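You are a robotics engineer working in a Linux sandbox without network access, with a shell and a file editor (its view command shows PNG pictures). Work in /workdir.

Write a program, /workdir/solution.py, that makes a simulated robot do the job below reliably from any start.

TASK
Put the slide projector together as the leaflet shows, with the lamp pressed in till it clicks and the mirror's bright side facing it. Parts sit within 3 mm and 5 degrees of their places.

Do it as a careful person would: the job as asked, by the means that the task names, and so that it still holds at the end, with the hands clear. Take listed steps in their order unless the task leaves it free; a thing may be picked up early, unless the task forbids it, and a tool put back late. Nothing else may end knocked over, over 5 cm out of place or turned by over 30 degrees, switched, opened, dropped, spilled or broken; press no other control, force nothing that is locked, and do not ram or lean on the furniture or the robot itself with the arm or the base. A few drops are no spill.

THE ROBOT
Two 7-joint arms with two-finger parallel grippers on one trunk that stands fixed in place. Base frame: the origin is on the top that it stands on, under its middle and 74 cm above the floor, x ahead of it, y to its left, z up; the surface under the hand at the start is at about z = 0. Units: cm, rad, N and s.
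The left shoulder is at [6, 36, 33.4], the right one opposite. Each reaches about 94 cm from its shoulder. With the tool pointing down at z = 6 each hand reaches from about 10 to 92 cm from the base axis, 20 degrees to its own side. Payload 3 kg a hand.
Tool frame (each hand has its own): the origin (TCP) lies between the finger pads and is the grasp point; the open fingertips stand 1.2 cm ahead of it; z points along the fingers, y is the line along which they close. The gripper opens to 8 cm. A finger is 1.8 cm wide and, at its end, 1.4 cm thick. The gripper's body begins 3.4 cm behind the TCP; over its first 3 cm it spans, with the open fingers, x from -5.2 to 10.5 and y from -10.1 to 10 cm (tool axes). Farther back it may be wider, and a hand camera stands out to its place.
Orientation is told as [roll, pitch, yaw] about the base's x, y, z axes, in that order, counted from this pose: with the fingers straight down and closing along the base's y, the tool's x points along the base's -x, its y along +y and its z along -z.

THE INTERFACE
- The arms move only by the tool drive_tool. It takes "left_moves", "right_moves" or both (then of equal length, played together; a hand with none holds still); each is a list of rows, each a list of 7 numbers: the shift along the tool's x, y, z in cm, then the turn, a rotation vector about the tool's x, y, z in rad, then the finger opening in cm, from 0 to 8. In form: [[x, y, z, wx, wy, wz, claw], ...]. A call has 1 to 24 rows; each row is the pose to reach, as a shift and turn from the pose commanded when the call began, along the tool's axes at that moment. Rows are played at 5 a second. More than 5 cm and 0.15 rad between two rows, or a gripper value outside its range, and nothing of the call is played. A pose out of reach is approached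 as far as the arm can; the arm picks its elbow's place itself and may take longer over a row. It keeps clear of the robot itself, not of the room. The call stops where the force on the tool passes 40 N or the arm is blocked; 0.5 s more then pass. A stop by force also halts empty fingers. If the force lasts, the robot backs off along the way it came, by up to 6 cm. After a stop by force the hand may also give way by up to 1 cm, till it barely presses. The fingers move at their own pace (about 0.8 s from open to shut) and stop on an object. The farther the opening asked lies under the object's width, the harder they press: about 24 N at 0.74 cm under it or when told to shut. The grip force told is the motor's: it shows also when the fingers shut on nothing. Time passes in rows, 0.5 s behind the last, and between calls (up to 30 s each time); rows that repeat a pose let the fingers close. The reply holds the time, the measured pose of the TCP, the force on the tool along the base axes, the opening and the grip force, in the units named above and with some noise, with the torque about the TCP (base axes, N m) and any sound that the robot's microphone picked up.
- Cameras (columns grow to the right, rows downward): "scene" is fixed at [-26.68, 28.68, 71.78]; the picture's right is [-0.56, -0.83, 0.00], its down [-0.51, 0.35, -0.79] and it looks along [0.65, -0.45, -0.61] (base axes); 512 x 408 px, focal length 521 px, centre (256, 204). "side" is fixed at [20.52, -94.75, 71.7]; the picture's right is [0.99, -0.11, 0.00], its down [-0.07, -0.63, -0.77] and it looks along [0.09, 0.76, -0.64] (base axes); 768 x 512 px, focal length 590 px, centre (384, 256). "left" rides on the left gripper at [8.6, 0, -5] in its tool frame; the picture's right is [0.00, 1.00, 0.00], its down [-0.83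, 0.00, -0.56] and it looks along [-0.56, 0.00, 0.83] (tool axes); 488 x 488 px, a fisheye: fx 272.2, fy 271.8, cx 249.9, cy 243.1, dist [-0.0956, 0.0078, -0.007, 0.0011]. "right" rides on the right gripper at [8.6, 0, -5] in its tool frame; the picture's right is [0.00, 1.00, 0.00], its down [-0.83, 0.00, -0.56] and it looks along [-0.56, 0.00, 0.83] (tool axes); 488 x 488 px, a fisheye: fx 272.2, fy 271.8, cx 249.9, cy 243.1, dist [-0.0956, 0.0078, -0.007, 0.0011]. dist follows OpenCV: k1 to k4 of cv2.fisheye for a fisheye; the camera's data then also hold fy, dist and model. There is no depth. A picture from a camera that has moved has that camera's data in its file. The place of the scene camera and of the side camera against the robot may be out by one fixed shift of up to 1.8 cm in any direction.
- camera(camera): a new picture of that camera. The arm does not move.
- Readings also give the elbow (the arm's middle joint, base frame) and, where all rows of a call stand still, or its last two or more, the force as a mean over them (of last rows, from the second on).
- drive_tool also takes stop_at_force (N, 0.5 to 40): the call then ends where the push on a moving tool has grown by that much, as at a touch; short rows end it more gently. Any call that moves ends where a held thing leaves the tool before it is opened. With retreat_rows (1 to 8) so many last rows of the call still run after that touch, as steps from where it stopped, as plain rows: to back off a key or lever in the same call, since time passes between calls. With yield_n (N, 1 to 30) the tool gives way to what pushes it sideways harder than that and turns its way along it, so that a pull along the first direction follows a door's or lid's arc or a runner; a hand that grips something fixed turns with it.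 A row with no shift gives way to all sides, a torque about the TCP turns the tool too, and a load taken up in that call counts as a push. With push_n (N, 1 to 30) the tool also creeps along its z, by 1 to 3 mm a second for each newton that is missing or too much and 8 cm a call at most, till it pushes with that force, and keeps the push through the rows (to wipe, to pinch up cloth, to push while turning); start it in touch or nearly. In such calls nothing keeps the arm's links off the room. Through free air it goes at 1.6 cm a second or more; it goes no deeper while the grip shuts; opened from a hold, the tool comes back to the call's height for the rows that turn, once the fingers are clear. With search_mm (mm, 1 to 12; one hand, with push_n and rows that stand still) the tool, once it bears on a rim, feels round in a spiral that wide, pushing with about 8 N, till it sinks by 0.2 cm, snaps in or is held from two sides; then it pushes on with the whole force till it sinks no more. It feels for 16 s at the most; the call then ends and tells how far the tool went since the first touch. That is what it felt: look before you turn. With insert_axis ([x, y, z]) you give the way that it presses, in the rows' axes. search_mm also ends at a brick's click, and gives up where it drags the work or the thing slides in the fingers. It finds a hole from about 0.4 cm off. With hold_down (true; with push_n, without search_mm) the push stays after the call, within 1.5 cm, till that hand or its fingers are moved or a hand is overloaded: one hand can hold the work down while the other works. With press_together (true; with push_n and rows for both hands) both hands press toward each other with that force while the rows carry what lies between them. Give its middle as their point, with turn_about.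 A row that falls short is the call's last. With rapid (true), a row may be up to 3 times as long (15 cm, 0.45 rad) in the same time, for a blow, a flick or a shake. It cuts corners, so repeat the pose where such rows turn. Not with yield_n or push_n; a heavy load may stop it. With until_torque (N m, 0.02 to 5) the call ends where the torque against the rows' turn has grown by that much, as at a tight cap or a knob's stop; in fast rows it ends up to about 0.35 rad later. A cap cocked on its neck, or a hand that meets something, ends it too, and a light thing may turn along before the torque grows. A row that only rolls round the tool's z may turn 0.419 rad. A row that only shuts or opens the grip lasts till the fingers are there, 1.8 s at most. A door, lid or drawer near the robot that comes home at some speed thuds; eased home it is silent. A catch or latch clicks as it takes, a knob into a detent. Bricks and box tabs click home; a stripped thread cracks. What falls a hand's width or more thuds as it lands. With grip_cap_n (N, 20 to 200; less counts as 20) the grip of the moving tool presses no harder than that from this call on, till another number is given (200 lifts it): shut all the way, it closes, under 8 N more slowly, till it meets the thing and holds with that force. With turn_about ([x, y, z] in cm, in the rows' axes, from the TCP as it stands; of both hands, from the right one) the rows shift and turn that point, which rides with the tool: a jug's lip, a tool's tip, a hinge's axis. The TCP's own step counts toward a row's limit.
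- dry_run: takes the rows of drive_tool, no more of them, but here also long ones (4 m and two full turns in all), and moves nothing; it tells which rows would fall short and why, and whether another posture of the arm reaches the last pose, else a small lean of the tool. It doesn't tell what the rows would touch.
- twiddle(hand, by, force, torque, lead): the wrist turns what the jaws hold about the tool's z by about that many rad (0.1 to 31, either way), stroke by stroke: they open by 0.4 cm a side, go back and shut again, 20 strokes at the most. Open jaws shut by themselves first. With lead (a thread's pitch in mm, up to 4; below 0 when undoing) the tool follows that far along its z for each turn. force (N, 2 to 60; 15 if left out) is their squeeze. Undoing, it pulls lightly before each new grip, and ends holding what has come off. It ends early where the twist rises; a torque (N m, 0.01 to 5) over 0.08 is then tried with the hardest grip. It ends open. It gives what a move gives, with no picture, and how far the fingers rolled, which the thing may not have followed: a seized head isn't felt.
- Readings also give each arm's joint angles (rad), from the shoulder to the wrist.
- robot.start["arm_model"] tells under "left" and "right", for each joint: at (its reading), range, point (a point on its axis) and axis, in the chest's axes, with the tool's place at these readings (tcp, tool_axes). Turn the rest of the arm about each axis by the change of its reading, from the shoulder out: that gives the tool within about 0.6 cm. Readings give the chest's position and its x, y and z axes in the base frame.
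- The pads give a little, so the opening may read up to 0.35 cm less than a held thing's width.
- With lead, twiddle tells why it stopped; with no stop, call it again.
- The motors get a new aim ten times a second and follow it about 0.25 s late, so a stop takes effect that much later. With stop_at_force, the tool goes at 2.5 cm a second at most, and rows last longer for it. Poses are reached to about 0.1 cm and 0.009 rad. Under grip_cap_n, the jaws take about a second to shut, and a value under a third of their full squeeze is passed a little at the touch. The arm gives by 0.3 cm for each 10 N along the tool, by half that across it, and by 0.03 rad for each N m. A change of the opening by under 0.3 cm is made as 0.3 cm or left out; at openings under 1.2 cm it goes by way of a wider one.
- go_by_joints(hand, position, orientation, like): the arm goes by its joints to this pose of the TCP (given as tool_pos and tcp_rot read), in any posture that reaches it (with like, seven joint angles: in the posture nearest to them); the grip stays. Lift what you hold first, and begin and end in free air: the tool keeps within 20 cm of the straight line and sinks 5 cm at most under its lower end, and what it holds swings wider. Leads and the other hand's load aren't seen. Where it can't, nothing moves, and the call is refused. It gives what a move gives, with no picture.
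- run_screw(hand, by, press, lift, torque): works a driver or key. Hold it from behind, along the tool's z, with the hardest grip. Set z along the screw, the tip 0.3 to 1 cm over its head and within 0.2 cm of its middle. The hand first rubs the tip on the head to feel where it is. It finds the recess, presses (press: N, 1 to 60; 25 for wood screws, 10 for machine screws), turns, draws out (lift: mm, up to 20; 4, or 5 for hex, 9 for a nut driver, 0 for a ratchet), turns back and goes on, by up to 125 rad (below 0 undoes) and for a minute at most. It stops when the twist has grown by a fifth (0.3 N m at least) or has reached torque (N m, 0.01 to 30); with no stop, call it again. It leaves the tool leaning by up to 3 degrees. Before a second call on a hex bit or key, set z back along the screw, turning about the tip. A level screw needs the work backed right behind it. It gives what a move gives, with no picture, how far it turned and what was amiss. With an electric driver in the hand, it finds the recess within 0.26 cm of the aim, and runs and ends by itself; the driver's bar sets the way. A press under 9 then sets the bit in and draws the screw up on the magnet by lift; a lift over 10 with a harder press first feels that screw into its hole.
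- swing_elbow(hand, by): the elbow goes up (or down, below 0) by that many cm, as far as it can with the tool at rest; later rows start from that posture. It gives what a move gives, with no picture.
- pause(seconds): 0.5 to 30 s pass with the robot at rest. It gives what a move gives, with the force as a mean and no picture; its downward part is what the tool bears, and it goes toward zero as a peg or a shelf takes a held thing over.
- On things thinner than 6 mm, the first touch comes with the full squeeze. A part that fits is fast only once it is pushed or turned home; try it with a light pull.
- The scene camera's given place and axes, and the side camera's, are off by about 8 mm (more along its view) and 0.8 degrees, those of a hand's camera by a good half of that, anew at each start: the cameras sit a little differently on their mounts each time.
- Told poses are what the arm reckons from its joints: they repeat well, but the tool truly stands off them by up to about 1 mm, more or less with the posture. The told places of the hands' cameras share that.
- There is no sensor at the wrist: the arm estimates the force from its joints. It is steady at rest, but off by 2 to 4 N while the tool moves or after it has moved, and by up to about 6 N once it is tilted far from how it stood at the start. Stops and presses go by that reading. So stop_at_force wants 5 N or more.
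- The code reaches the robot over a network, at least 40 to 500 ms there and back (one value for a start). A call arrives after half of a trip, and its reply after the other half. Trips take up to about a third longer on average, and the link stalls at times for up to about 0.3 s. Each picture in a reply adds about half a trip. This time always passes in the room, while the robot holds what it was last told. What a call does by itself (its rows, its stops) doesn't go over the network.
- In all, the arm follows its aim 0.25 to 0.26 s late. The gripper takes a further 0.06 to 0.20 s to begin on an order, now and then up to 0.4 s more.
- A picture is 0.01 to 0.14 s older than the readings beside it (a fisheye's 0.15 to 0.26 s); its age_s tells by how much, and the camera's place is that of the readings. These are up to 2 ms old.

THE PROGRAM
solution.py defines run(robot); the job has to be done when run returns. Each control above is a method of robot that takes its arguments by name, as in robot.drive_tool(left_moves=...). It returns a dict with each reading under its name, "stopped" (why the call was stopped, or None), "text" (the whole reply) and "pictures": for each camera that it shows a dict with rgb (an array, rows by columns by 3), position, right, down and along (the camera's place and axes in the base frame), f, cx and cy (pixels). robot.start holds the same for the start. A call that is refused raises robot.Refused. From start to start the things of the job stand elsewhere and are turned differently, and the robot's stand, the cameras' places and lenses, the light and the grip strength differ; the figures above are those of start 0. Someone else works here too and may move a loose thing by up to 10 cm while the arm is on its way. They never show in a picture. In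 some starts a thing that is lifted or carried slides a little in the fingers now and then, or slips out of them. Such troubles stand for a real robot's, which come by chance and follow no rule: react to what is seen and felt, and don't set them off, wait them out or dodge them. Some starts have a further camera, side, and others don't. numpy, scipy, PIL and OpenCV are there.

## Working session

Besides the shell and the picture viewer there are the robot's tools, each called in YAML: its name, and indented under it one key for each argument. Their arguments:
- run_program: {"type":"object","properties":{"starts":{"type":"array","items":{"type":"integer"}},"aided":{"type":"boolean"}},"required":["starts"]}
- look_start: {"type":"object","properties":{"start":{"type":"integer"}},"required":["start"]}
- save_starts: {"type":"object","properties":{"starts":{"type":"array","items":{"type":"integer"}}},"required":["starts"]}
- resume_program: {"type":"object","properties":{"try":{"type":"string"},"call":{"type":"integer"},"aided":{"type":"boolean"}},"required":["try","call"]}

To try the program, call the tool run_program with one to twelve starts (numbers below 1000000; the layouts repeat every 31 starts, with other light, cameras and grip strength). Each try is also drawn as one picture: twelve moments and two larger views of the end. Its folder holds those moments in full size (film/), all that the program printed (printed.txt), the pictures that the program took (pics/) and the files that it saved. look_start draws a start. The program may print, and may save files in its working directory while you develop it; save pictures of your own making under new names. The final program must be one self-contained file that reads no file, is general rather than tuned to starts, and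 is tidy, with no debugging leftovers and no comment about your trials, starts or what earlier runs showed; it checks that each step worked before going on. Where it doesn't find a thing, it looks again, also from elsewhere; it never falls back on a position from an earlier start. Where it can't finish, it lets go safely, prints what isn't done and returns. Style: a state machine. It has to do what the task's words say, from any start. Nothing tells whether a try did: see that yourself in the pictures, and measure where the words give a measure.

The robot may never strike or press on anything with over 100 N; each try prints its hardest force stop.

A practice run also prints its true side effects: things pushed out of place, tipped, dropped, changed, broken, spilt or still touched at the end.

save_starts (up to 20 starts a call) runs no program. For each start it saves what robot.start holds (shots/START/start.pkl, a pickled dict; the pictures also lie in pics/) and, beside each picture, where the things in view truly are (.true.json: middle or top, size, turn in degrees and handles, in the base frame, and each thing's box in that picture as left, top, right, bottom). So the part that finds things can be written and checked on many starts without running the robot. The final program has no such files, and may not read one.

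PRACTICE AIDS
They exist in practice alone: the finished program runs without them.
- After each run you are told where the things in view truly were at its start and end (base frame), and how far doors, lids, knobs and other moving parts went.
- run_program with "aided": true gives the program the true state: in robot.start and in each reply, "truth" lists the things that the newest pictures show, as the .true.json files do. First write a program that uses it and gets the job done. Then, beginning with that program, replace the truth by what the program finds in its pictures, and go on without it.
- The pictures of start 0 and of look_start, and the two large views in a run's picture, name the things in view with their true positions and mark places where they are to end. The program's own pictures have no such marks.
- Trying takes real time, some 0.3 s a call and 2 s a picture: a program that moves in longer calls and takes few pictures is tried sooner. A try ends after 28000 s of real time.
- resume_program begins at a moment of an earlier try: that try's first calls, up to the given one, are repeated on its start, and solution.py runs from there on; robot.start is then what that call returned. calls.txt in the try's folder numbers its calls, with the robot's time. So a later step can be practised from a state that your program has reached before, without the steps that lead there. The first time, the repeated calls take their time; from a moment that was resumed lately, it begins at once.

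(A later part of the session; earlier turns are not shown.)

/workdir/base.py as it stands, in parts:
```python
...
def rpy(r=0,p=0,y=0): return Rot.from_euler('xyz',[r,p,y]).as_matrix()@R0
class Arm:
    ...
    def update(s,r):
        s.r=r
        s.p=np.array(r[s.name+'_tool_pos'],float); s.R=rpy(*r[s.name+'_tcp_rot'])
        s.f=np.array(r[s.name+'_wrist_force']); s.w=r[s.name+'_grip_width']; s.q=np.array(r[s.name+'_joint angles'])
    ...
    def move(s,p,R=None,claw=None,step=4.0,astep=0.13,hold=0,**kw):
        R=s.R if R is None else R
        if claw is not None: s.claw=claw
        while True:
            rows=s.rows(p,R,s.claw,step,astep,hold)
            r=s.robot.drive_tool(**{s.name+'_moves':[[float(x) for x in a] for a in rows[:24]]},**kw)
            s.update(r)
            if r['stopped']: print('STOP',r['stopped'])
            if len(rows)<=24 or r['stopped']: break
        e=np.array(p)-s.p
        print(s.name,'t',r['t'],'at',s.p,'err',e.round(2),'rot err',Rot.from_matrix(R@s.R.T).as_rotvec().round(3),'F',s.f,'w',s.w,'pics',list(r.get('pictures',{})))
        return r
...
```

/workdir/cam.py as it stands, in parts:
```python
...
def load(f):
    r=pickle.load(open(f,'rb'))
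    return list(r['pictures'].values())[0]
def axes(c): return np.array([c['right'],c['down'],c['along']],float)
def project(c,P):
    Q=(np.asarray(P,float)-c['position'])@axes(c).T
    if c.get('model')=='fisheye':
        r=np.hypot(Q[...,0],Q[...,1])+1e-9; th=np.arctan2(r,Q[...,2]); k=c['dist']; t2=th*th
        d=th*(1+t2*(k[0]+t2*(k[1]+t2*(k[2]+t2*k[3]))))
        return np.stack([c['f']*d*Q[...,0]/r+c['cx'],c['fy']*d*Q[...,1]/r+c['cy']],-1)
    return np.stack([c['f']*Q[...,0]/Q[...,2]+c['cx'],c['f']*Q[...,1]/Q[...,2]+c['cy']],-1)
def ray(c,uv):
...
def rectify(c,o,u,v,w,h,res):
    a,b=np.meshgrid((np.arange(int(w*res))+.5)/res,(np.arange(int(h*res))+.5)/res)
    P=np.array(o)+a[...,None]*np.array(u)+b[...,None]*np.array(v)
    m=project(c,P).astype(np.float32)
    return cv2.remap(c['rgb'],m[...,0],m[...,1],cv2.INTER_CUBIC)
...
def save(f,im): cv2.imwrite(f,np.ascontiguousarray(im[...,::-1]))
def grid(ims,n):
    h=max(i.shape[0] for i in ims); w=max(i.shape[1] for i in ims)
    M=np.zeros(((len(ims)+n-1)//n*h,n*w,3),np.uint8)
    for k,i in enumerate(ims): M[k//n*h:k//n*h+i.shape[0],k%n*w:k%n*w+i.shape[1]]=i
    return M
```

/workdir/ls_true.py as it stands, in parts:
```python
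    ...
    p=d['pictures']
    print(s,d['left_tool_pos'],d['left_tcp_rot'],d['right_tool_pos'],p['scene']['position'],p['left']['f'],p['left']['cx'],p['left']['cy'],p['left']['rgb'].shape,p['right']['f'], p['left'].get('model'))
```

View /workdir/runs/004_start0/film.png

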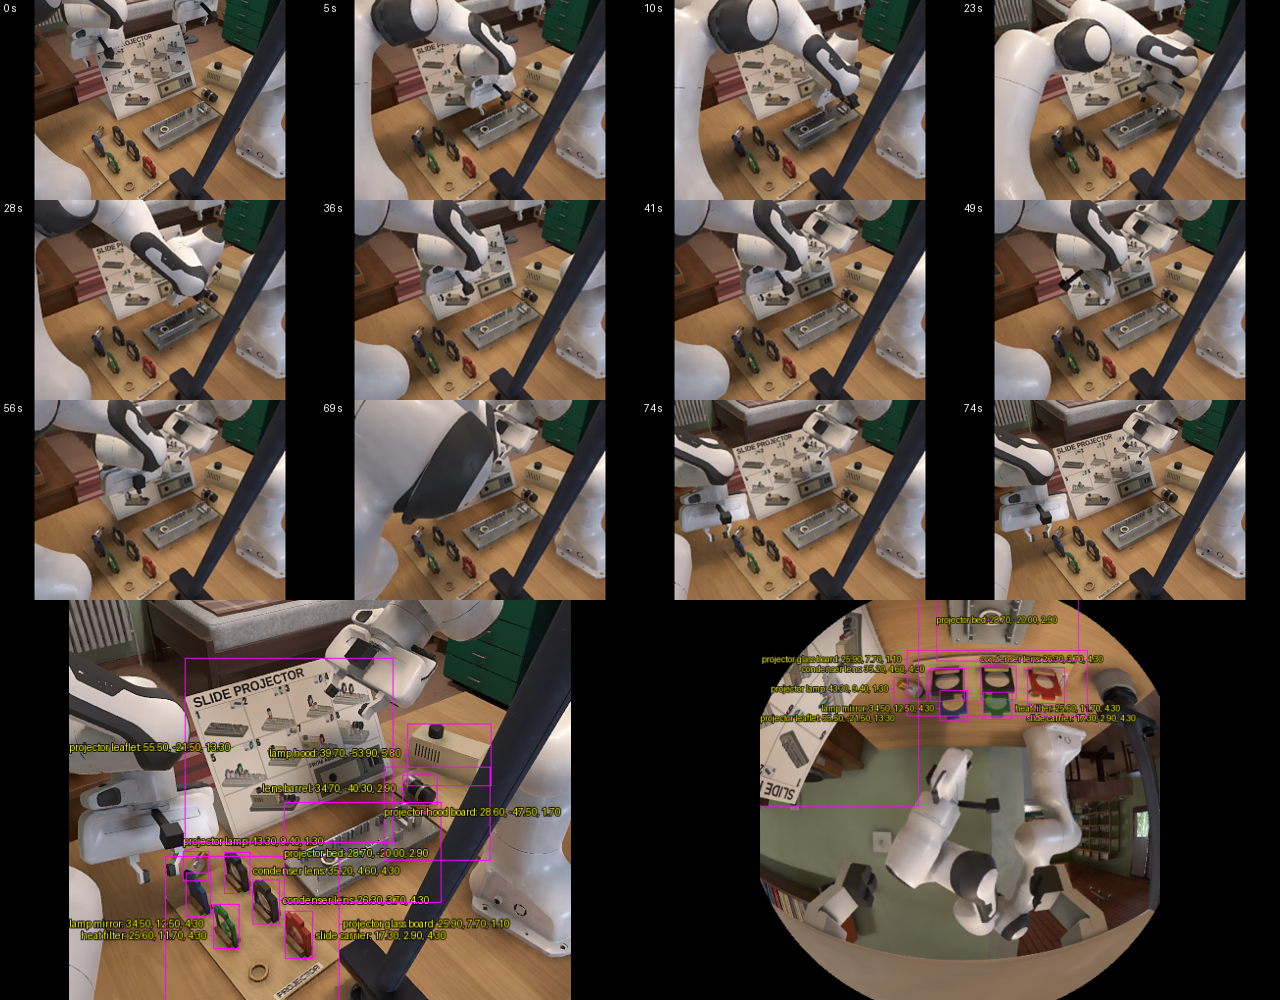

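```bash
cd /workdir; cat > t1.py <<'E'
from cam import *
from base import rpy
D='runs/004_start0/'
ims=[]
for k in (0,2,4,5,8,3):
    r=pickle.load(open(D+f'grip{k}.pkl','rb')); c=r['pictures']['right']; rd=r['reading']
    p=np.array(rd['left_tool_pos']); R=rpy(*rd['left_tcp_rot'])
    if k in(0,5): u=R[:,0]
    elif k==4: u=np.array([1.,0,0])
    else: u=R[:,1]
    v=R[:,2]; res=22
    im=rectify(c,p-14*u-22*v,u,v,28,25,res).copy()
    for a in range(-14,15,2):
        cv2.line(im,((a+14)*res,0),((a+14)*res,25*res),(0,255,0) if a==0 else (0,120,255),1) if a%4==0 else None
        cv2.putText(im,str(a),((a+14)*res,12),0,.4,(255,255,0))
    for b in range(-22,3,2):
        cv2.line(im,(0,(b+22)*res),(28*res,(b+22)*res),(0,255,0) if b==0 else (0,120,255),1) if b%4==0 else None
        cv2.putText(im,str(b),(0,(b+22)*res),0,.4,(255,255,0))
    ims.append(im)
save('view/a.png',grid(ims,3))
E
python3 t1.py
```

```text
(no output)
```

View /workdir/view/a.png

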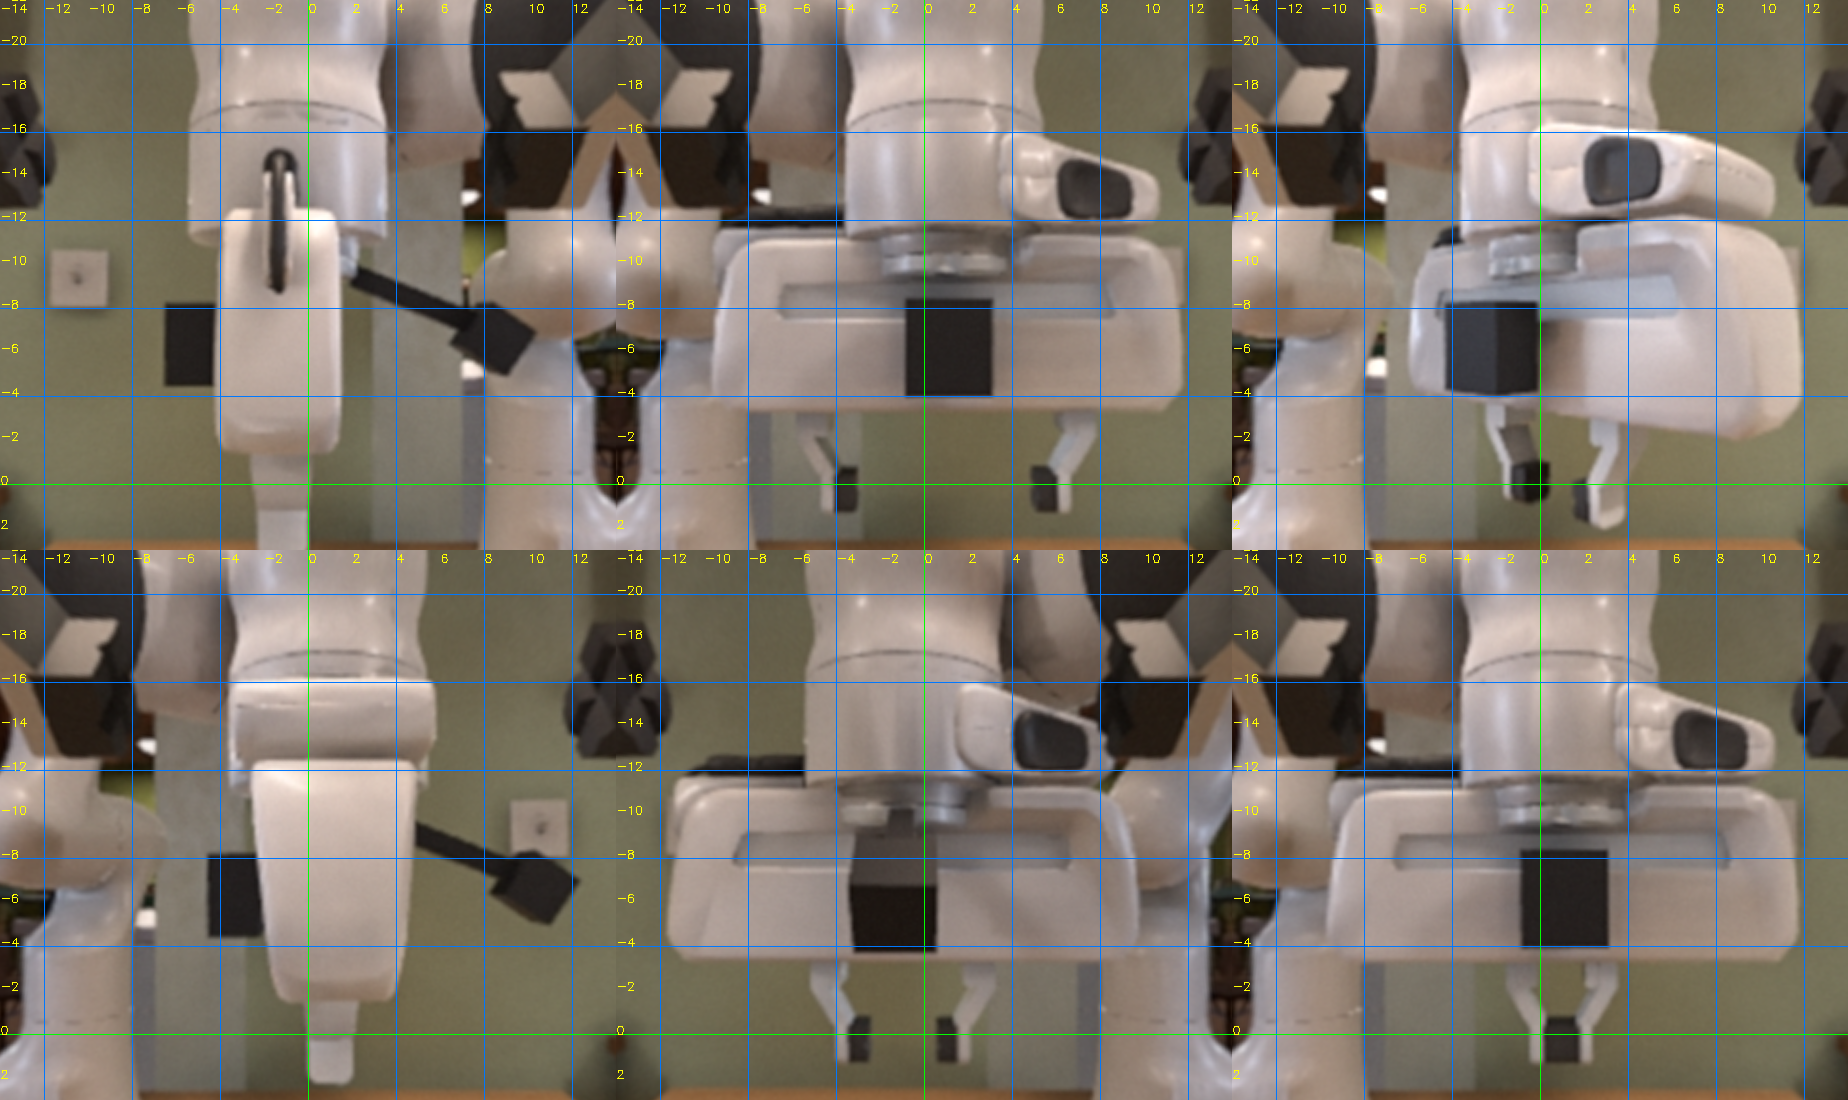

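```bash
cd /workdir; cat > ba.py <<'E'
from cam import *
from scipy.spatial.transform import Rotation as Rot
from scipy.optimize import least_squares
import itertools
def corr(c,x):
    d=dict(c); A=axes(c)
    U,_,V=np.linalg.svd(A); A=U@V
    d['position']=c['position']+np.asarray(x[:3])@A
    A2=Rot.from_rotvec(x[3:6]).as_matrix().T@A
    d['right'],d['down'],d['along']=A2
    if len(x)>6:
        d['f']=c['f']*(1+x[6]); d['fy']=c['fy']*(1+x[6]); d['dist']=np.array(c['dist'])+[x[7],0,0,0]
    return d
def matches(cs,z=1.7,box=(10,50,-45,15),res=16):
    sift=cv2.SIFT_create(contrastThreshold=0.015)
    F=[]
    for c in cs:
        im=rectify(c,[box[0],box[3],z],[1,0,0],[0,-1,0],box[1]-box[0],box[3]-box[2],res)
        kp,de=sift.detectAndCompute(cv2.cvtColor(im,cv2.COLOR_RGB2GRAY),None)
        P=np.array([[box[0]+(k.pt[0]+.5)/res,box[3]-(k.pt[1]+.5)/res,z] for k in kp])
        uv=project(c,P); ok=(np.hypot(uv[:,0]-250,uv[:,1]-243)<225)&(uv[:,1]<320)&(np.array([k.size for k in kp])<25)
        F.append((P[ok],uv[ok],de[ok]))
    M=[]
    for i,j in itertools.combinations(range(len(cs)),2):
        D=np.sqrt(np.maximum((F[i][2]**2).sum(1)[:,None]+(F[j][2]**2).sum(1)[None]-2*F[i][2]@F[j][2].T,0))
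        D[np.linalg.norm(F[i][0][:,None]-F[j][0][None],axis=2)>3]=1e4
        o=np.argsort(D,1); a=np.arange(len(D)); ok=(D[a,o[:,0]]<0.7*D[a,o[:,1]])&(D[a,o[:,0]]<230)
        if ok.sum()>3: M.append((i,j,F[i][1][ok],F[j][1][o[ok,0]]))
    return M
def res(x,cs,M):
    C=[corr(c,x) for c in cs]; out=[]
    for i,j,a,b in M:
        r1,r2=ray(C[i],a),ray(C[j],b); t=C[j]['position']-C[i]['position']
        n1=np.cross(t,r2); n2=np.cross(t,r1)
        out.append(272*(r1*n1).sum(1)/np.sqrt((n1**2).sum(1)+(n2**2).sum(1)))
    return np.concatenate(out)
def solve(cs,n=6,**kw):
    M=matches(cs,**kw); x=np.zeros(n)
    for fs in (3,1,.5):
        s=least_squares(res,x,args=(cs,M),loss='cauchy',f_scale=fs,x_scale=[.1]*3+[.01]*(n-3)); x=s.x
    r=res(x,cs,M); print('n',len(r),'median',np.median(abs(r)),'x',x.round(4))
    return x
if __name__=='__main__':
    cs=[load(f'runs/004_start0/bed{k}.pkl') for k in range(18)]
    x=solve(cs); solve(cs,8); solve(cs[::2]); solve(cs[1::2]); np.save('cal0_left.npy',x)
    cs=[load(f'runs/003_start0/{k}.pkl') for k in [f'bed{i}' for i in range(8)]+['bar0','hood0']]
    x=solve(cs,box=(10,50,-60,10));np.save('cal0_right.npy',x)
E
python3 ba.py
```

```text
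n 2180 median 3.5550994627625747 x [-0.4012  0.0728 -0.014  -0.0009  0.0005 -0.005 ]
n 2180 median 3.617926503033239 x [-3.783e-01  9.120e-02 -2.674e-01 -3.000e-04 -8.000e-04 -5.300e-03
  1.400e-02 -6.400e-03]
n 490 median 4.168749191885498 x [-0.3687  0.1477 -0.1167 -0.001  -0.0007 -0.0087]
n 469 median 4.9721813247657884 x [-0.211  -0.0172 -0.2621  0.0015  0.0019 -0.0025]
n 267 median 0.7110962339341 x [0.7519 0.0849 0.0028 0.0051 0.0013 0.0018]
```

```bash
cd /workdir; cat > t2.py <<'E'
from ba import *
x=np.load('cal0_left.npy')
cs=[corr(load(f'runs/004_start0/bed{k}.pkl'),x) for k in range(18)]
ims=[]
res_=60
def ortho(c,z,u0,u1,res=60):
    im=rectify(c,[28.7+6,-20-u0,z],[0,-1,0],[-1,0,0],u1-u0,12,res).copy()
    im=np.clip(im*1.5,0,255).astype(np.uint8)
    for a in range(int(np.ceil(u0)),int(u1)+1):
        X=int((a-u0)*res); cv2.line(im,(X,0),(X,15),(255,255,0),1); cv2.putText(im,str(a),(X,28),0,.45,(255,255,0))
        for b in range(-6,7): cv2.circle(im,(X,int((6-b)*res)),1,(255,0,0),-1)
    return im
ims=[ortho(cs[0],4.1,-16,0),ortho(cs[1],4.1,-11,5),ortho(cs[2],4.1,-4,12),ortho(cs[3],4.1,1,17)]
save('view/a.png',grid(ims,2))
E
python3 t2.py
```

```text
(no output)
```

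View /workdir/view/a.png

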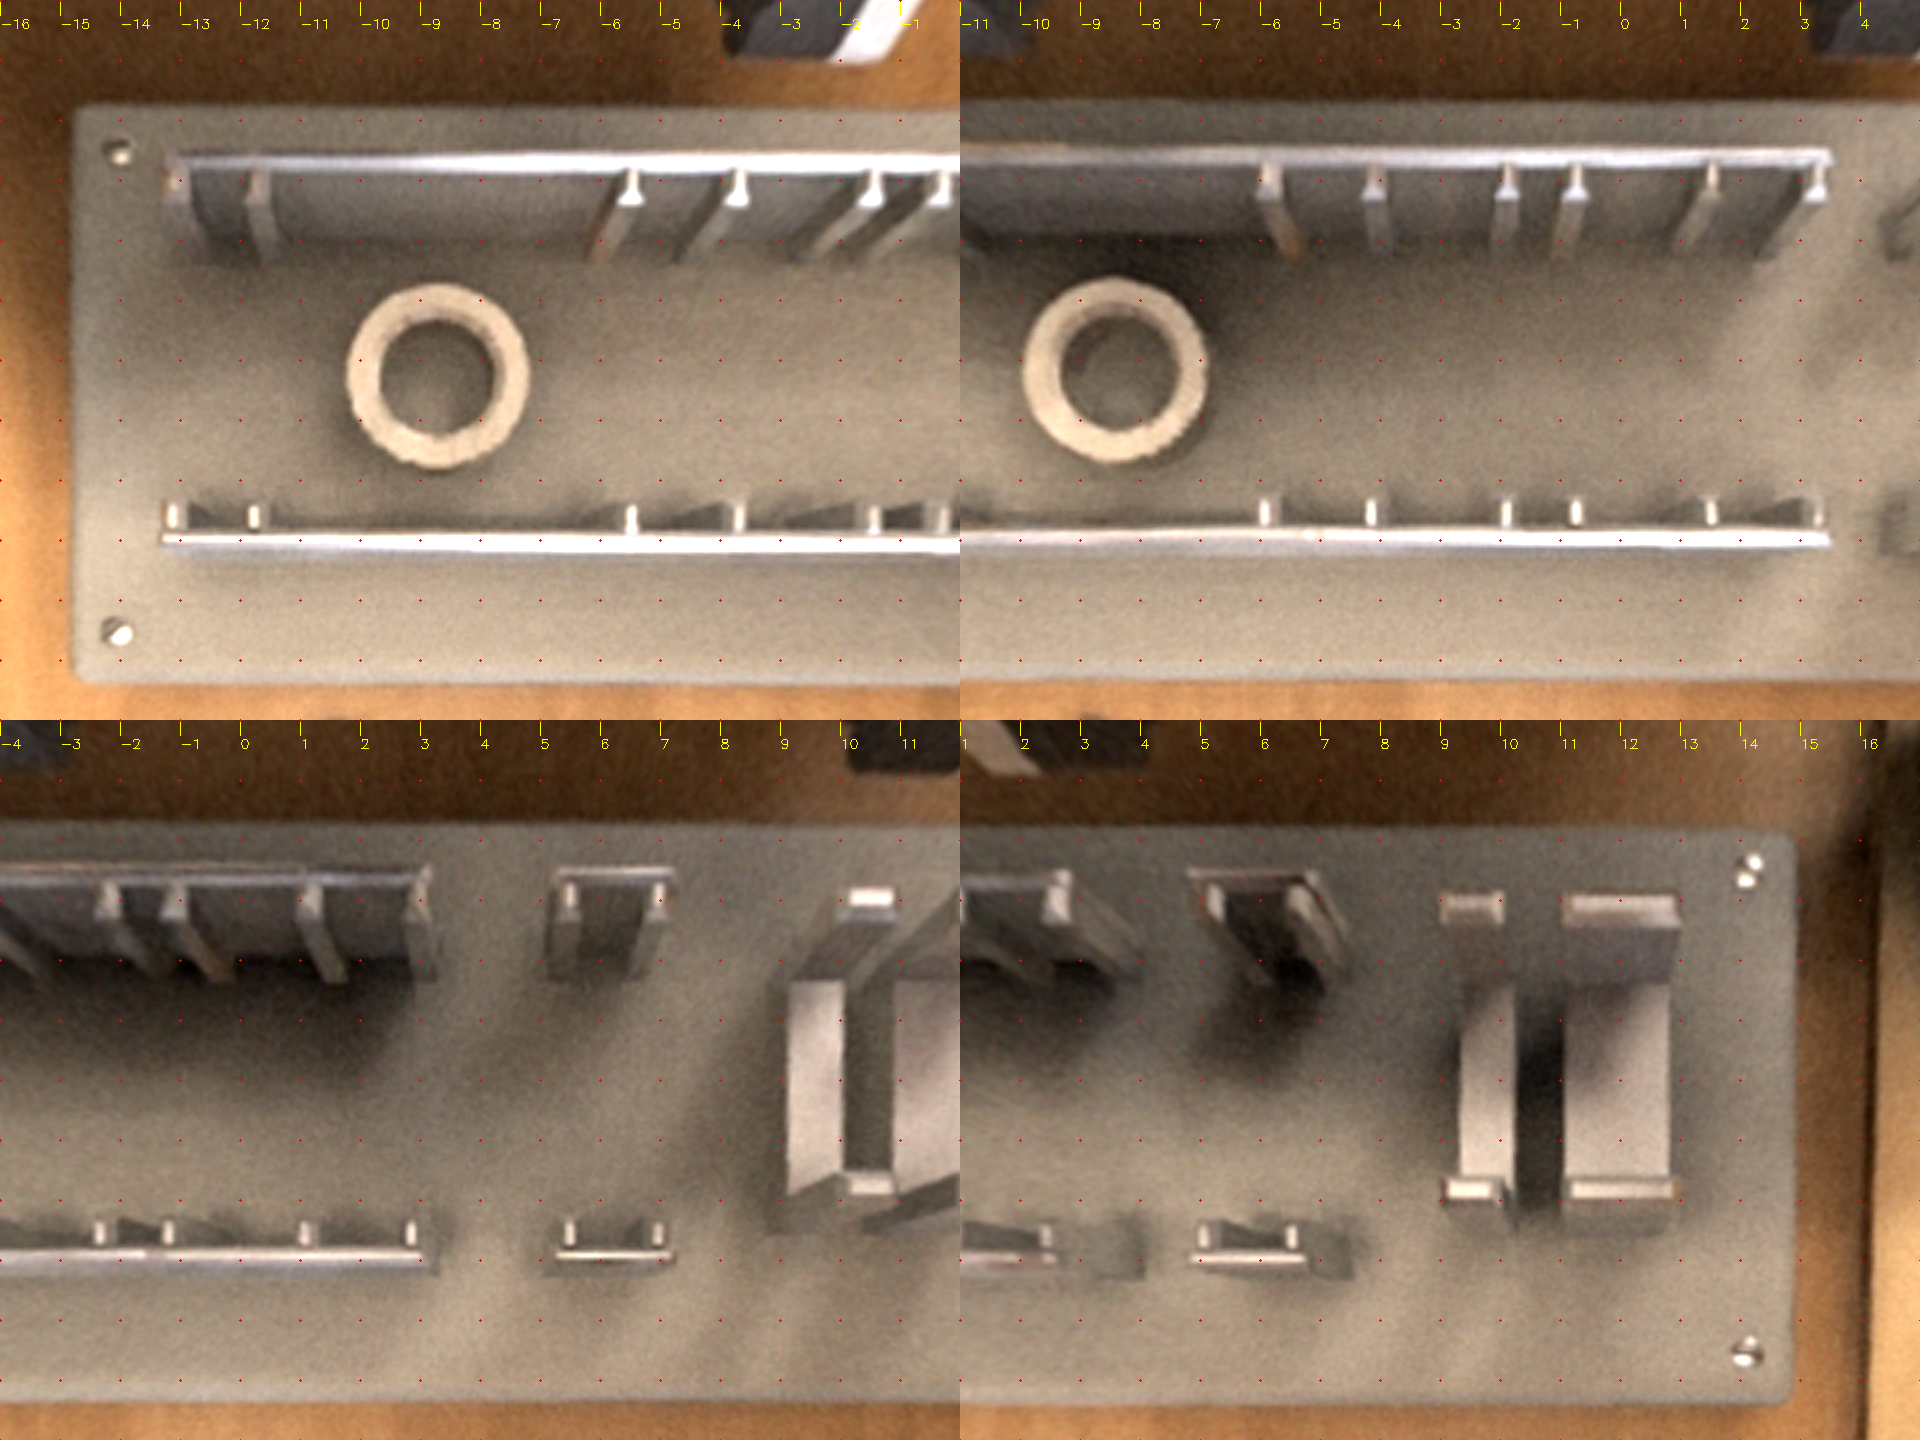

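```bash
cd /workdir; cat > fitlab.py <<'E'
from ba import *
def seg(a,b,step=.4,trim=0.):
    a,b=np.array(a,float),np.array(b,float); L=np.linalg.norm(b-a); t=(b-a)/L
    n=step if isinstance(step,int) else max(1,int(L/step))
    s=trim+(np.arange(n)+.5)/n*(L-2*trim)
    return a+s[:,None]*t,np.tile(t,(n,1))
def circ(c,r,n=24):
    a=np.arange(n)*2*np.pi/n
    return np.array(c)+r*np.stack([np.cos(a),np.sin(a),0*a],1),np.stack([-np.sin(a),np.cos(a),0*a],1)
def hidden(o,P,boxes):
    h=np.zeros(len(P),bool); d=o-P
    for lo,hi in boxes:
        with np.errstate(all='ignore'):
            t1=(np.array(lo)+.03-P)/d; t2=(np.array(hi)-.03-P)/d
        tn=np.minimum(t1,t2).max(1); tf=np.maximum(t1,t2).min(1)
        h|=(tn<tf)&(tf>0.01)&(tn<1)
    return h
def measure(c,P,T,L=3):
    uv=project(c,P); t=project(c,P+.05*T)-uv; t/=np.linalg.norm(t,axis=1,keepdims=True)+1e-9
    n=np.stack([t[:,1],-t[:,0]],1); s=np.arange(-L-1,L+1.01,.25)
    if 'lin' not in c: c['lin']=(c['rgb'].astype(np.float32))
    prof=0
    for k in(-1.5,0,1.5):
        q=(uv[:,None]+s[None,:,None]*n[:,None]+k*t[:,None]).astype(np.float32)
        prof=prof+cv2.remap(c['lin'],q[...,0],q[...,1],cv2.INTER_CUBIC)/3
    g=np.linalg.norm(prof[:,6:]-prof[:,:-6],axis=2); sc=s[3:-3]
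    pk=np.zeros_like(g,bool); pk[:,1:-1]=(g[:,1:-1]>=g[:,2:])&(g[:,1:-1]>g[:,:-2])
    i=np.argmax(g*pk*np.exp(-(sc/L)**2),1).clip(1,len(sc)-2); a=np.arange(len(P))
    y0,y1,y2=g[a,i-1],g[a,i],g[a,i+1]; off=sc[i]+.25*np.clip(.5*(y0-y2)/(y0-2*y1+y2-1e-9),-1,1)
    ok=pk[a,i]&(y1>10)&(np.hypot(uv[:,0]-250,uv[:,1]-243)<230)&(uv[:,1]<315)
    return uv+off[:,None]*n,n,ok,uv
E
cat > t3.py <<'E'
from fitlab import *
import sys
cs=[load(f'runs/004_start0/bed{k}.pkl') for k in range(18)]
par=dict(x=28.7,y=-20,yaw=-np.pi/2,h=2.1,su=-8.6,sr=1.65,sz=3.2,si=1.0,rv=3.2,ri=2.95,rz=4.7,L=15.5,W=5.5)
def model(p):
    E=[]
    L,W,h=p['L'],p['W'],p['h']
    for s in(-1,1):
        E.append(('side',)+seg([-15,s*W,h],[15,s*W,h],40)); E.append(('end',)+seg([s*L,-5,h],[s*L,5,h],20))
        E.append(('rail',)+seg([-12,s*p['rv'],p['rz']],[2.5,s*p['rv'],p['rz']],20))
        E.append(('raili',)+seg([-11,s*p['ri'],p['rz']],[-6.5,s*p['ri'],p['rz']],10))
    E.append(('ring',)+circ([p['su'],0,p['sz']],p['sr']))
    return np.concatenate([e[1] for e in E]),np.concatenate([e[2] for e in E]),np.concatenate([[e[0]]*len(e[1]) for e in E])
free=['x','y','yaw','h','su','sr','sz','rv','ri','rz']+sys.argv[1:]
x=np.r_[np.load('cal0_left.npy'),0,0,[par[k] for k in free]]
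def world(x):
    p=dict(par); p.update(zip(free,x[8:])); P,T,N=model(p); R=Rot.from_euler('z',p['yaw']).as_matrix(); o=np.array([p['x'],p['y'],0])
    return P@R.T+o,T@R.T,N,R,o,P
boxes=[([-13,s*3.05-.15,2],[3.2,s*3.05+.15,4.6]) for s in(-1,1)]+[([9,-2.3,2],[13,2.3,5.7])]
for L in (5,3,2,2,1.5):
    P,T,N,R,o,Pm=world(x); obs=[]
    for c in cs:
        cc=corr(c,x[:8]); q,n,ok,uv=measure(cc,P,T,L); om=(cc['position']-o)@R
        ok&=~hidden(om,Pm,boxes)
        ok&=~((N=='side')&((om[1]-Pm[:,1])*np.sign(Pm[:,1])>-1))&~((N=='end')&((om[0]-Pm[:,0])*np.sign(Pm[:,0])>-1))
        obs.append((q,n,ok))
    def f(x):
        P=world(x)[0]
        return np.concatenate([((project(corr(c,x[:8]),P)-q)*n).sum(1)[ok] for c,(q,n,ok) in zip(cs,obs)]+[x[6:8]*float(__import__('os').environ.get('K',1e4))])
    x=least_squares(f,x,loss='cauchy',f_scale=.5,x_scale='jac').x
    r=f(x); print(len(r),np.median(abs(r)).round(3),x[:8].round(4),{k:round(float(v),3) for k,v in zip(free,x[8:])})
np.save('cal0_left2.npy',x)
P=world(x)[0]
for k,(c,(q,n,ok)) in enumerate(zip(cs,obs)):
    def g(d): return ((project(corr(c,x[:8]),P+d)-q)*n).sum(1)[ok]
    s=least_squares(g,np.zeros(3),loss='cauchy',f_scale=.5); print(k,ok.sum(),s.x.round(3),np.median(abs(s.fun)).round(2))
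E
python3 t3.py; K=1 python3 t3.py L W | head -5
```

```text
2249 0.572 [-0.3836 -0.0493 -0.0184 -0.0066 -0.0008 -0.0076  0.     -0.    ] {'x': 28.647, 'y': -19.925, 'yaw': -1.571, 'h': 2.176, 'su': -8.62, 'sr': 1.587, 'sz': 3.411, 'rv': 3.169, 'ri': 2.904, 'rz': 4.691}
2232 0.506 [-0.3691 -0.0219 -0.025  -0.0054 -0.0014 -0.0077  0.     -0.    ] {'x': 28.649, 'y': -19.914, 'yaw': -1.571, 'h': 2.194, 'su': -8.609, 'sr': 1.591, 'sz': 3.427, 'rv': 3.167, 'ri': 2.883, 'rz': 4.694}
2221 0.481 [-0.3702 -0.015  -0.0242 -0.0051 -0.0014 -0.0074  0.     -0.    ] {'x': 28.652, 'y': -19.913, 'yaw': -1.571, 'h': 2.199, 'su': -8.606, 'sr': 1.591, 'sz': 3.428, 'rv': 3.171, 'ri': 2.874, 'rz': 4.694}
2217 0.48 [-0.3681 -0.0121 -0.0206 -0.0049 -0.0015 -0.0074  0.     -0.    ] {'x': 28.653, 'y': -19.911, 'yaw': -1.571, 'h': 2.197, 'su': -8.604, 'sr': 1.591, 'sz': 3.426, 'rv': 3.171, 'ri': 2.871, 'rz': 4.693}
2166 0.458 [-0.367  -0.0202 -0.0049 -0.0051 -0.0017 -0.0071  0.     -0.    ] {'x': 28.654, 'y': -19.912, 'yaw': -1.572, 'h': 2.181, 'su': -8.605, 'sr': 1.592, 'sz': 3.411, 'rv': 3.174, 'ri': 2.869, 'rz': 4.68}
0 150 [-0.035 -0.036 -0.028] 0.23
1 179 [ 0.034 -0.006  0.005] 0.26
2 184 [ 0.011 -0.061  0.035] 0.29
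3 106 [-0.024 -0.026 -0.053] 0.21
4 71 [-0.036  0.026 -0.   ] 0.18
5 110 [-0.005  0.043  0.037] 0.26
6 115 [-0.03   0.018  0.012] 0.31
7 115 [-0.033  0.03   0.044] 0.18
8 84 [0.021 0.022 0.01 ] 0.29
9 81 [-0.043 -0.15  -0.161] 0.37
10 130 [-0.02  -0.024 -0.04 ] 0.3
11 62 [ 0.019 -0.095  0.026] 0.24
12 71 [ 0.024 -1.489  0.037] 0.22
13 153 [-0.012  0.025 -0.019] 0.27
14 104 [ 0.009 -0.033  0.05 ] 0.34
15 149 [ 0.041  0.038 -0.023] 0.26
16 152 [ 0.028 -0.041  0.079] 0.22
17 148 [-0.041 -0.068  0.064] 0.33
2249 0.571 [-0.3787 -0.0779 -0.0979 -0.0085 -0.0016 -0.0074  0.0103 -0.0088] {'x': 28.638, 'y': -19.955, 'yaw': -1.571, 'h': 2.221, 'su': -8.63, 'sr': 1.587, 'sz': 3.389, 'rv': 3.16, 'ri': 2.889, 'rz': 4.691, 'L': 15.456, 'W': 5.457}
2205 0.501 [-0.3714 -0.0617 -0.1268 -0.008  -0.0018 -0.0077  0.01   -0.0084] {'x': 28.638, 'y': -19.948, 'yaw': -1.571, 'h': 2.263, 'su': -8.629, 'sr': 1.591, 'sz': 3.421, 'rv': 3.162, 'ri': 2.875, 'rz': 4.697, 'L': 15.459, 'W': 5.452}
2196 0.461 [-0.3752 -0.0536 -0.1141 -0.0078 -0.0017 -0.0077  0.0092 -0.0082] {'x': 28.639, 'y': -19.947, 'yaw': -1.571, 'h': 2.273, 'su': -8.625, 'sr': 1.59, 'sz': 3.427, 'rv': 3.163, 'ri': 2.869, 'rz': 4.701, 'L': 15.469, 'W': 5.45}
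2195 0.456 [-0.3748 -0.0526 -0.1178 -0.0076 -0.0017 -0.0076  0.0095 -0.0084] {'x': 28.64, 'y': -19.942, 'yaw': -1.571, 'h': 2.267, 'su': -8.621, 'sr': 1.591, 'sz': 3.425, 'rv': 3.165, 'ri': 2.867, 'rz': 4.698, 'L': 15.477, 'W': 5.451}
2142 0.428 [-0.3712 -0.0539 -0.1118 -0.0075 -0.0019 -0.0071  0.0099 -0.0087] {'x': 28.643, 'y': -19.938, 'yaw': -1.572, 'h': 2.247, 'su': -8.618, 'sr': 1.591, 'sz': 3.412, 'rv': 3.169, 'ri': 2.865, 'rz': 4.687, 'L': 15.483, 'W': 5.454}
```

```bash
cd /workdir; cat > t2.py <<'E'
from ba import *
x=np.load('cal0_left2.npy')
cs=[corr(load(f'runs/004_start0/bed{k}.pkl'),x[:6]) for k in range(18)]
bx,by=x[8],x[9]
def ortho(c,z,u0,u1,res=100,v=3.6):
    im=rectify(c,[bx+v,by-u0,z],[0,-1,0],[-1,0,0],u1-u0,2*v,res).copy()
    im=np.clip(im*1.3,0,255).astype(np.uint8)
    for a in range(int(np.ceil(u0)),int(u1)+1):
        X=int((a-u0)*res); cv2.line(im,(X,0),(X,15),(255,255,0),1); cv2.putText(im,str(a),(X,28),0,.45,(255,255,0))
        for b in range(-3,4): cv2.circle(im,(X,int((v-b)*res)),1,(255,0,0),-1)
    return im
# rib profiles
from scipy.signal import find_peaks
for k in (0,1,2,3,4,5,6,7,13,14,15,16,17):
    c=cs[k]; u=np.arange(-15,9,.01); out=[]
    for s in(-1,1):
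        P=np.stack([np.stack([bx+s*v+0*u,by-u,4.7+0*u],1) for v in(2.62,2.7)])
        m=project(c,P).astype(np.float32); p=cv2.remap(c['rgb'].astype(np.float32),m[...,0],m[...,1],cv2.INTER_CUBIC).mean((0,2))
        i,_=find_peaks(p,prominence=35); uc=by-c['position'][1]
        print(k,s,'cam u %.1f'%uc,[round(float(a),2) for a in u[i] if abs(a-uc)<9])
ims=[ortho(cs[3],5.7,7,16),ortho(cs[4],3.2,7,16),ortho(cs[13],4.7,-14,-5),ortho(cs[12],4.7,4,13)]
save('view/a.png',grid(ims,2))
E
python3 t2.py
```

```text
0 -1 cam u -9.6 [-12.91, -11.62, -5.56, -3.84, -1.67]
0 1 cam u -9.6 [-12.9, -11.59, -5.53, -3.81, -1.65]
1 -1 cam u -2.6 [-5.73, -4.01, -1.84, -0.74, 1.43, 3.15, 5.67]
1 1 cam u -2.6 [-11.6, -5.68, -4.0, -1.84, -0.73, 1.44, 3.16, 5.69]
2 -1 cam u 4.4 [-4.13, -1.99, -0.89, 1.28, 2.99, 5.53, 6.95]
2 1 cam u 4.4 [-3.99, -1.82, -0.71, 1.41, 3.12, 5.51, 6.93]
3 -1 cam u 11.4 [2.88, 5.38, 6.8]
3 1 cam u 11.4 [3.0, 5.56, 6.93]
4 -1 cam u 11.4 [3.04, 5.53, 6.82]
4 1 cam u 11.4 [3.04, 5.55, 6.97]
5 -1 cam u 4.4 [-4.01, -1.87, -0.75, 1.46, 2.99, 5.51, 6.92]
5 1 cam u 4.4 [-3.96, -1.8, -0.74, 1.44, 3.14, 5.61, 6.95]
6 -1 cam u -2.5 [-5.6, -3.95, -1.84, -0.74, 1.43, 3.15, 5.65]
6 1 cam u -2.5 [-5.55, -3.88, -1.8, -0.66, 1.45, 3.16, 5.67]
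7 -1 cam u -9.7 [-12.89, -11.63, -5.61, -3.88, -1.71]
7 1 cam u -9.7 [-12.81, -11.51, -5.61, -3.87, -1.71]
13 -1 cam u -1.5 [-5.76, -3.92, -1.75, -0.69, 2.95, 5.65]
13 1 cam u -1.5 [-5.74, -4.02, -1.87, -0.77, 1.39, 3.11, 5.62, 7.07]
14 -1 cam u -11.4 [-12.75, -11.57, -5.49, -3.95]
14 1 cam u -11.4 [-12.75, -11.54, -5.5, -3.76]
15 -1 cam u -11.2 [-12.95, -11.5, -5.6, -3.9]
15 1 cam u -11.2 [-11.5, -5.66, -3.93]
16 -1 cam u -1.1 [-4.03, -1.87, -0.76, 1.53, 3.14, 5.67]
16 1 cam u -1.1 [-5.56, -3.85, -1.68, -0.72, 1.31, 3.15, 5.52]
17 -1 cam u 8.8 [1.26, 3.03, 5.51, 6.86]
17 1 cam u 8.8 [1.31, 5.54]
```

View /workdir/view/a.png

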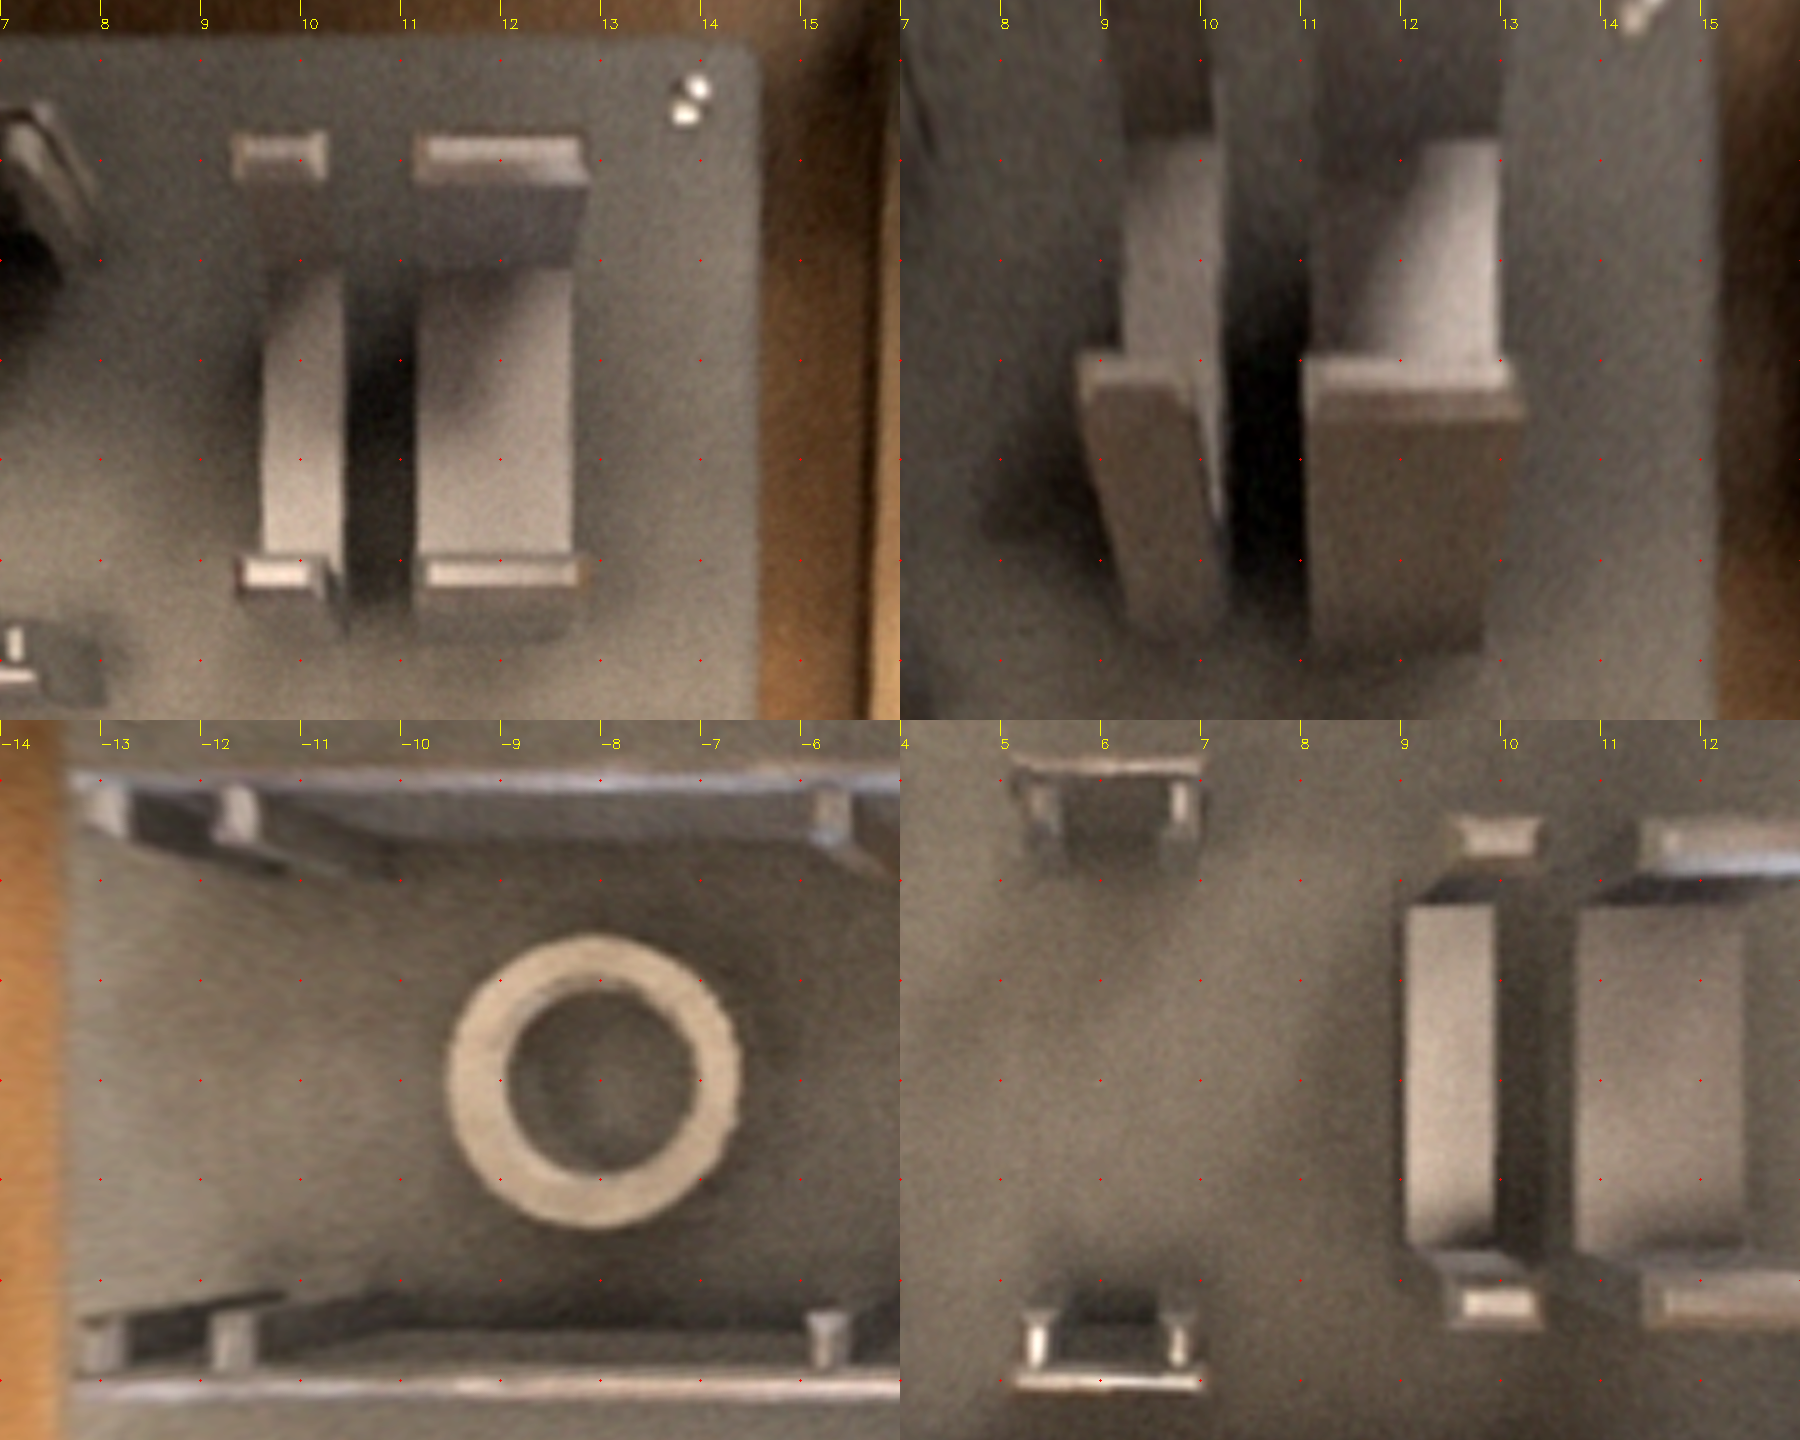

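```bash
cd /workdir; cat > t4.py <<'E'
from ba import *
ims=[]
for s,cam in ((0,'side'),(31,'side'),(31,'scene')):
    c=pickle.load(open(f'shots/{s}/start.pkl','rb'))['pictures'][cam]
    im=rectify(c,[100,80,0],[0,-1,0],[-1,0,0],170,140,4).copy()
    for y in range(-80,81,10):
        for x in range(-30,100,10): cv2.circle(im,((80-y)*4,(100-x)*4),2 if x and y else 3,(255,255,0) if x and y else (255,0,0),-1)
    ims.append(im)
for s,cam in ((0,'side'),(31,'side')):
    c=pickle.load(open(f'shots/{s}/start.pkl','rb'))['pictures'][cam]
    im=rectify(c,[-40,53,70],[1,0,0],[0,0,-1],170,110,4).copy(); ims.append(im)
c=load('runs/004_start0/grip0.pkl'); ims.append(rectify(c,[-40,53,70],[1,0,0],[0,0,-1],170,110,4))
save('view/a.png',grid(ims,3))
E
python3 t4.py
```

```text
(no output)
```

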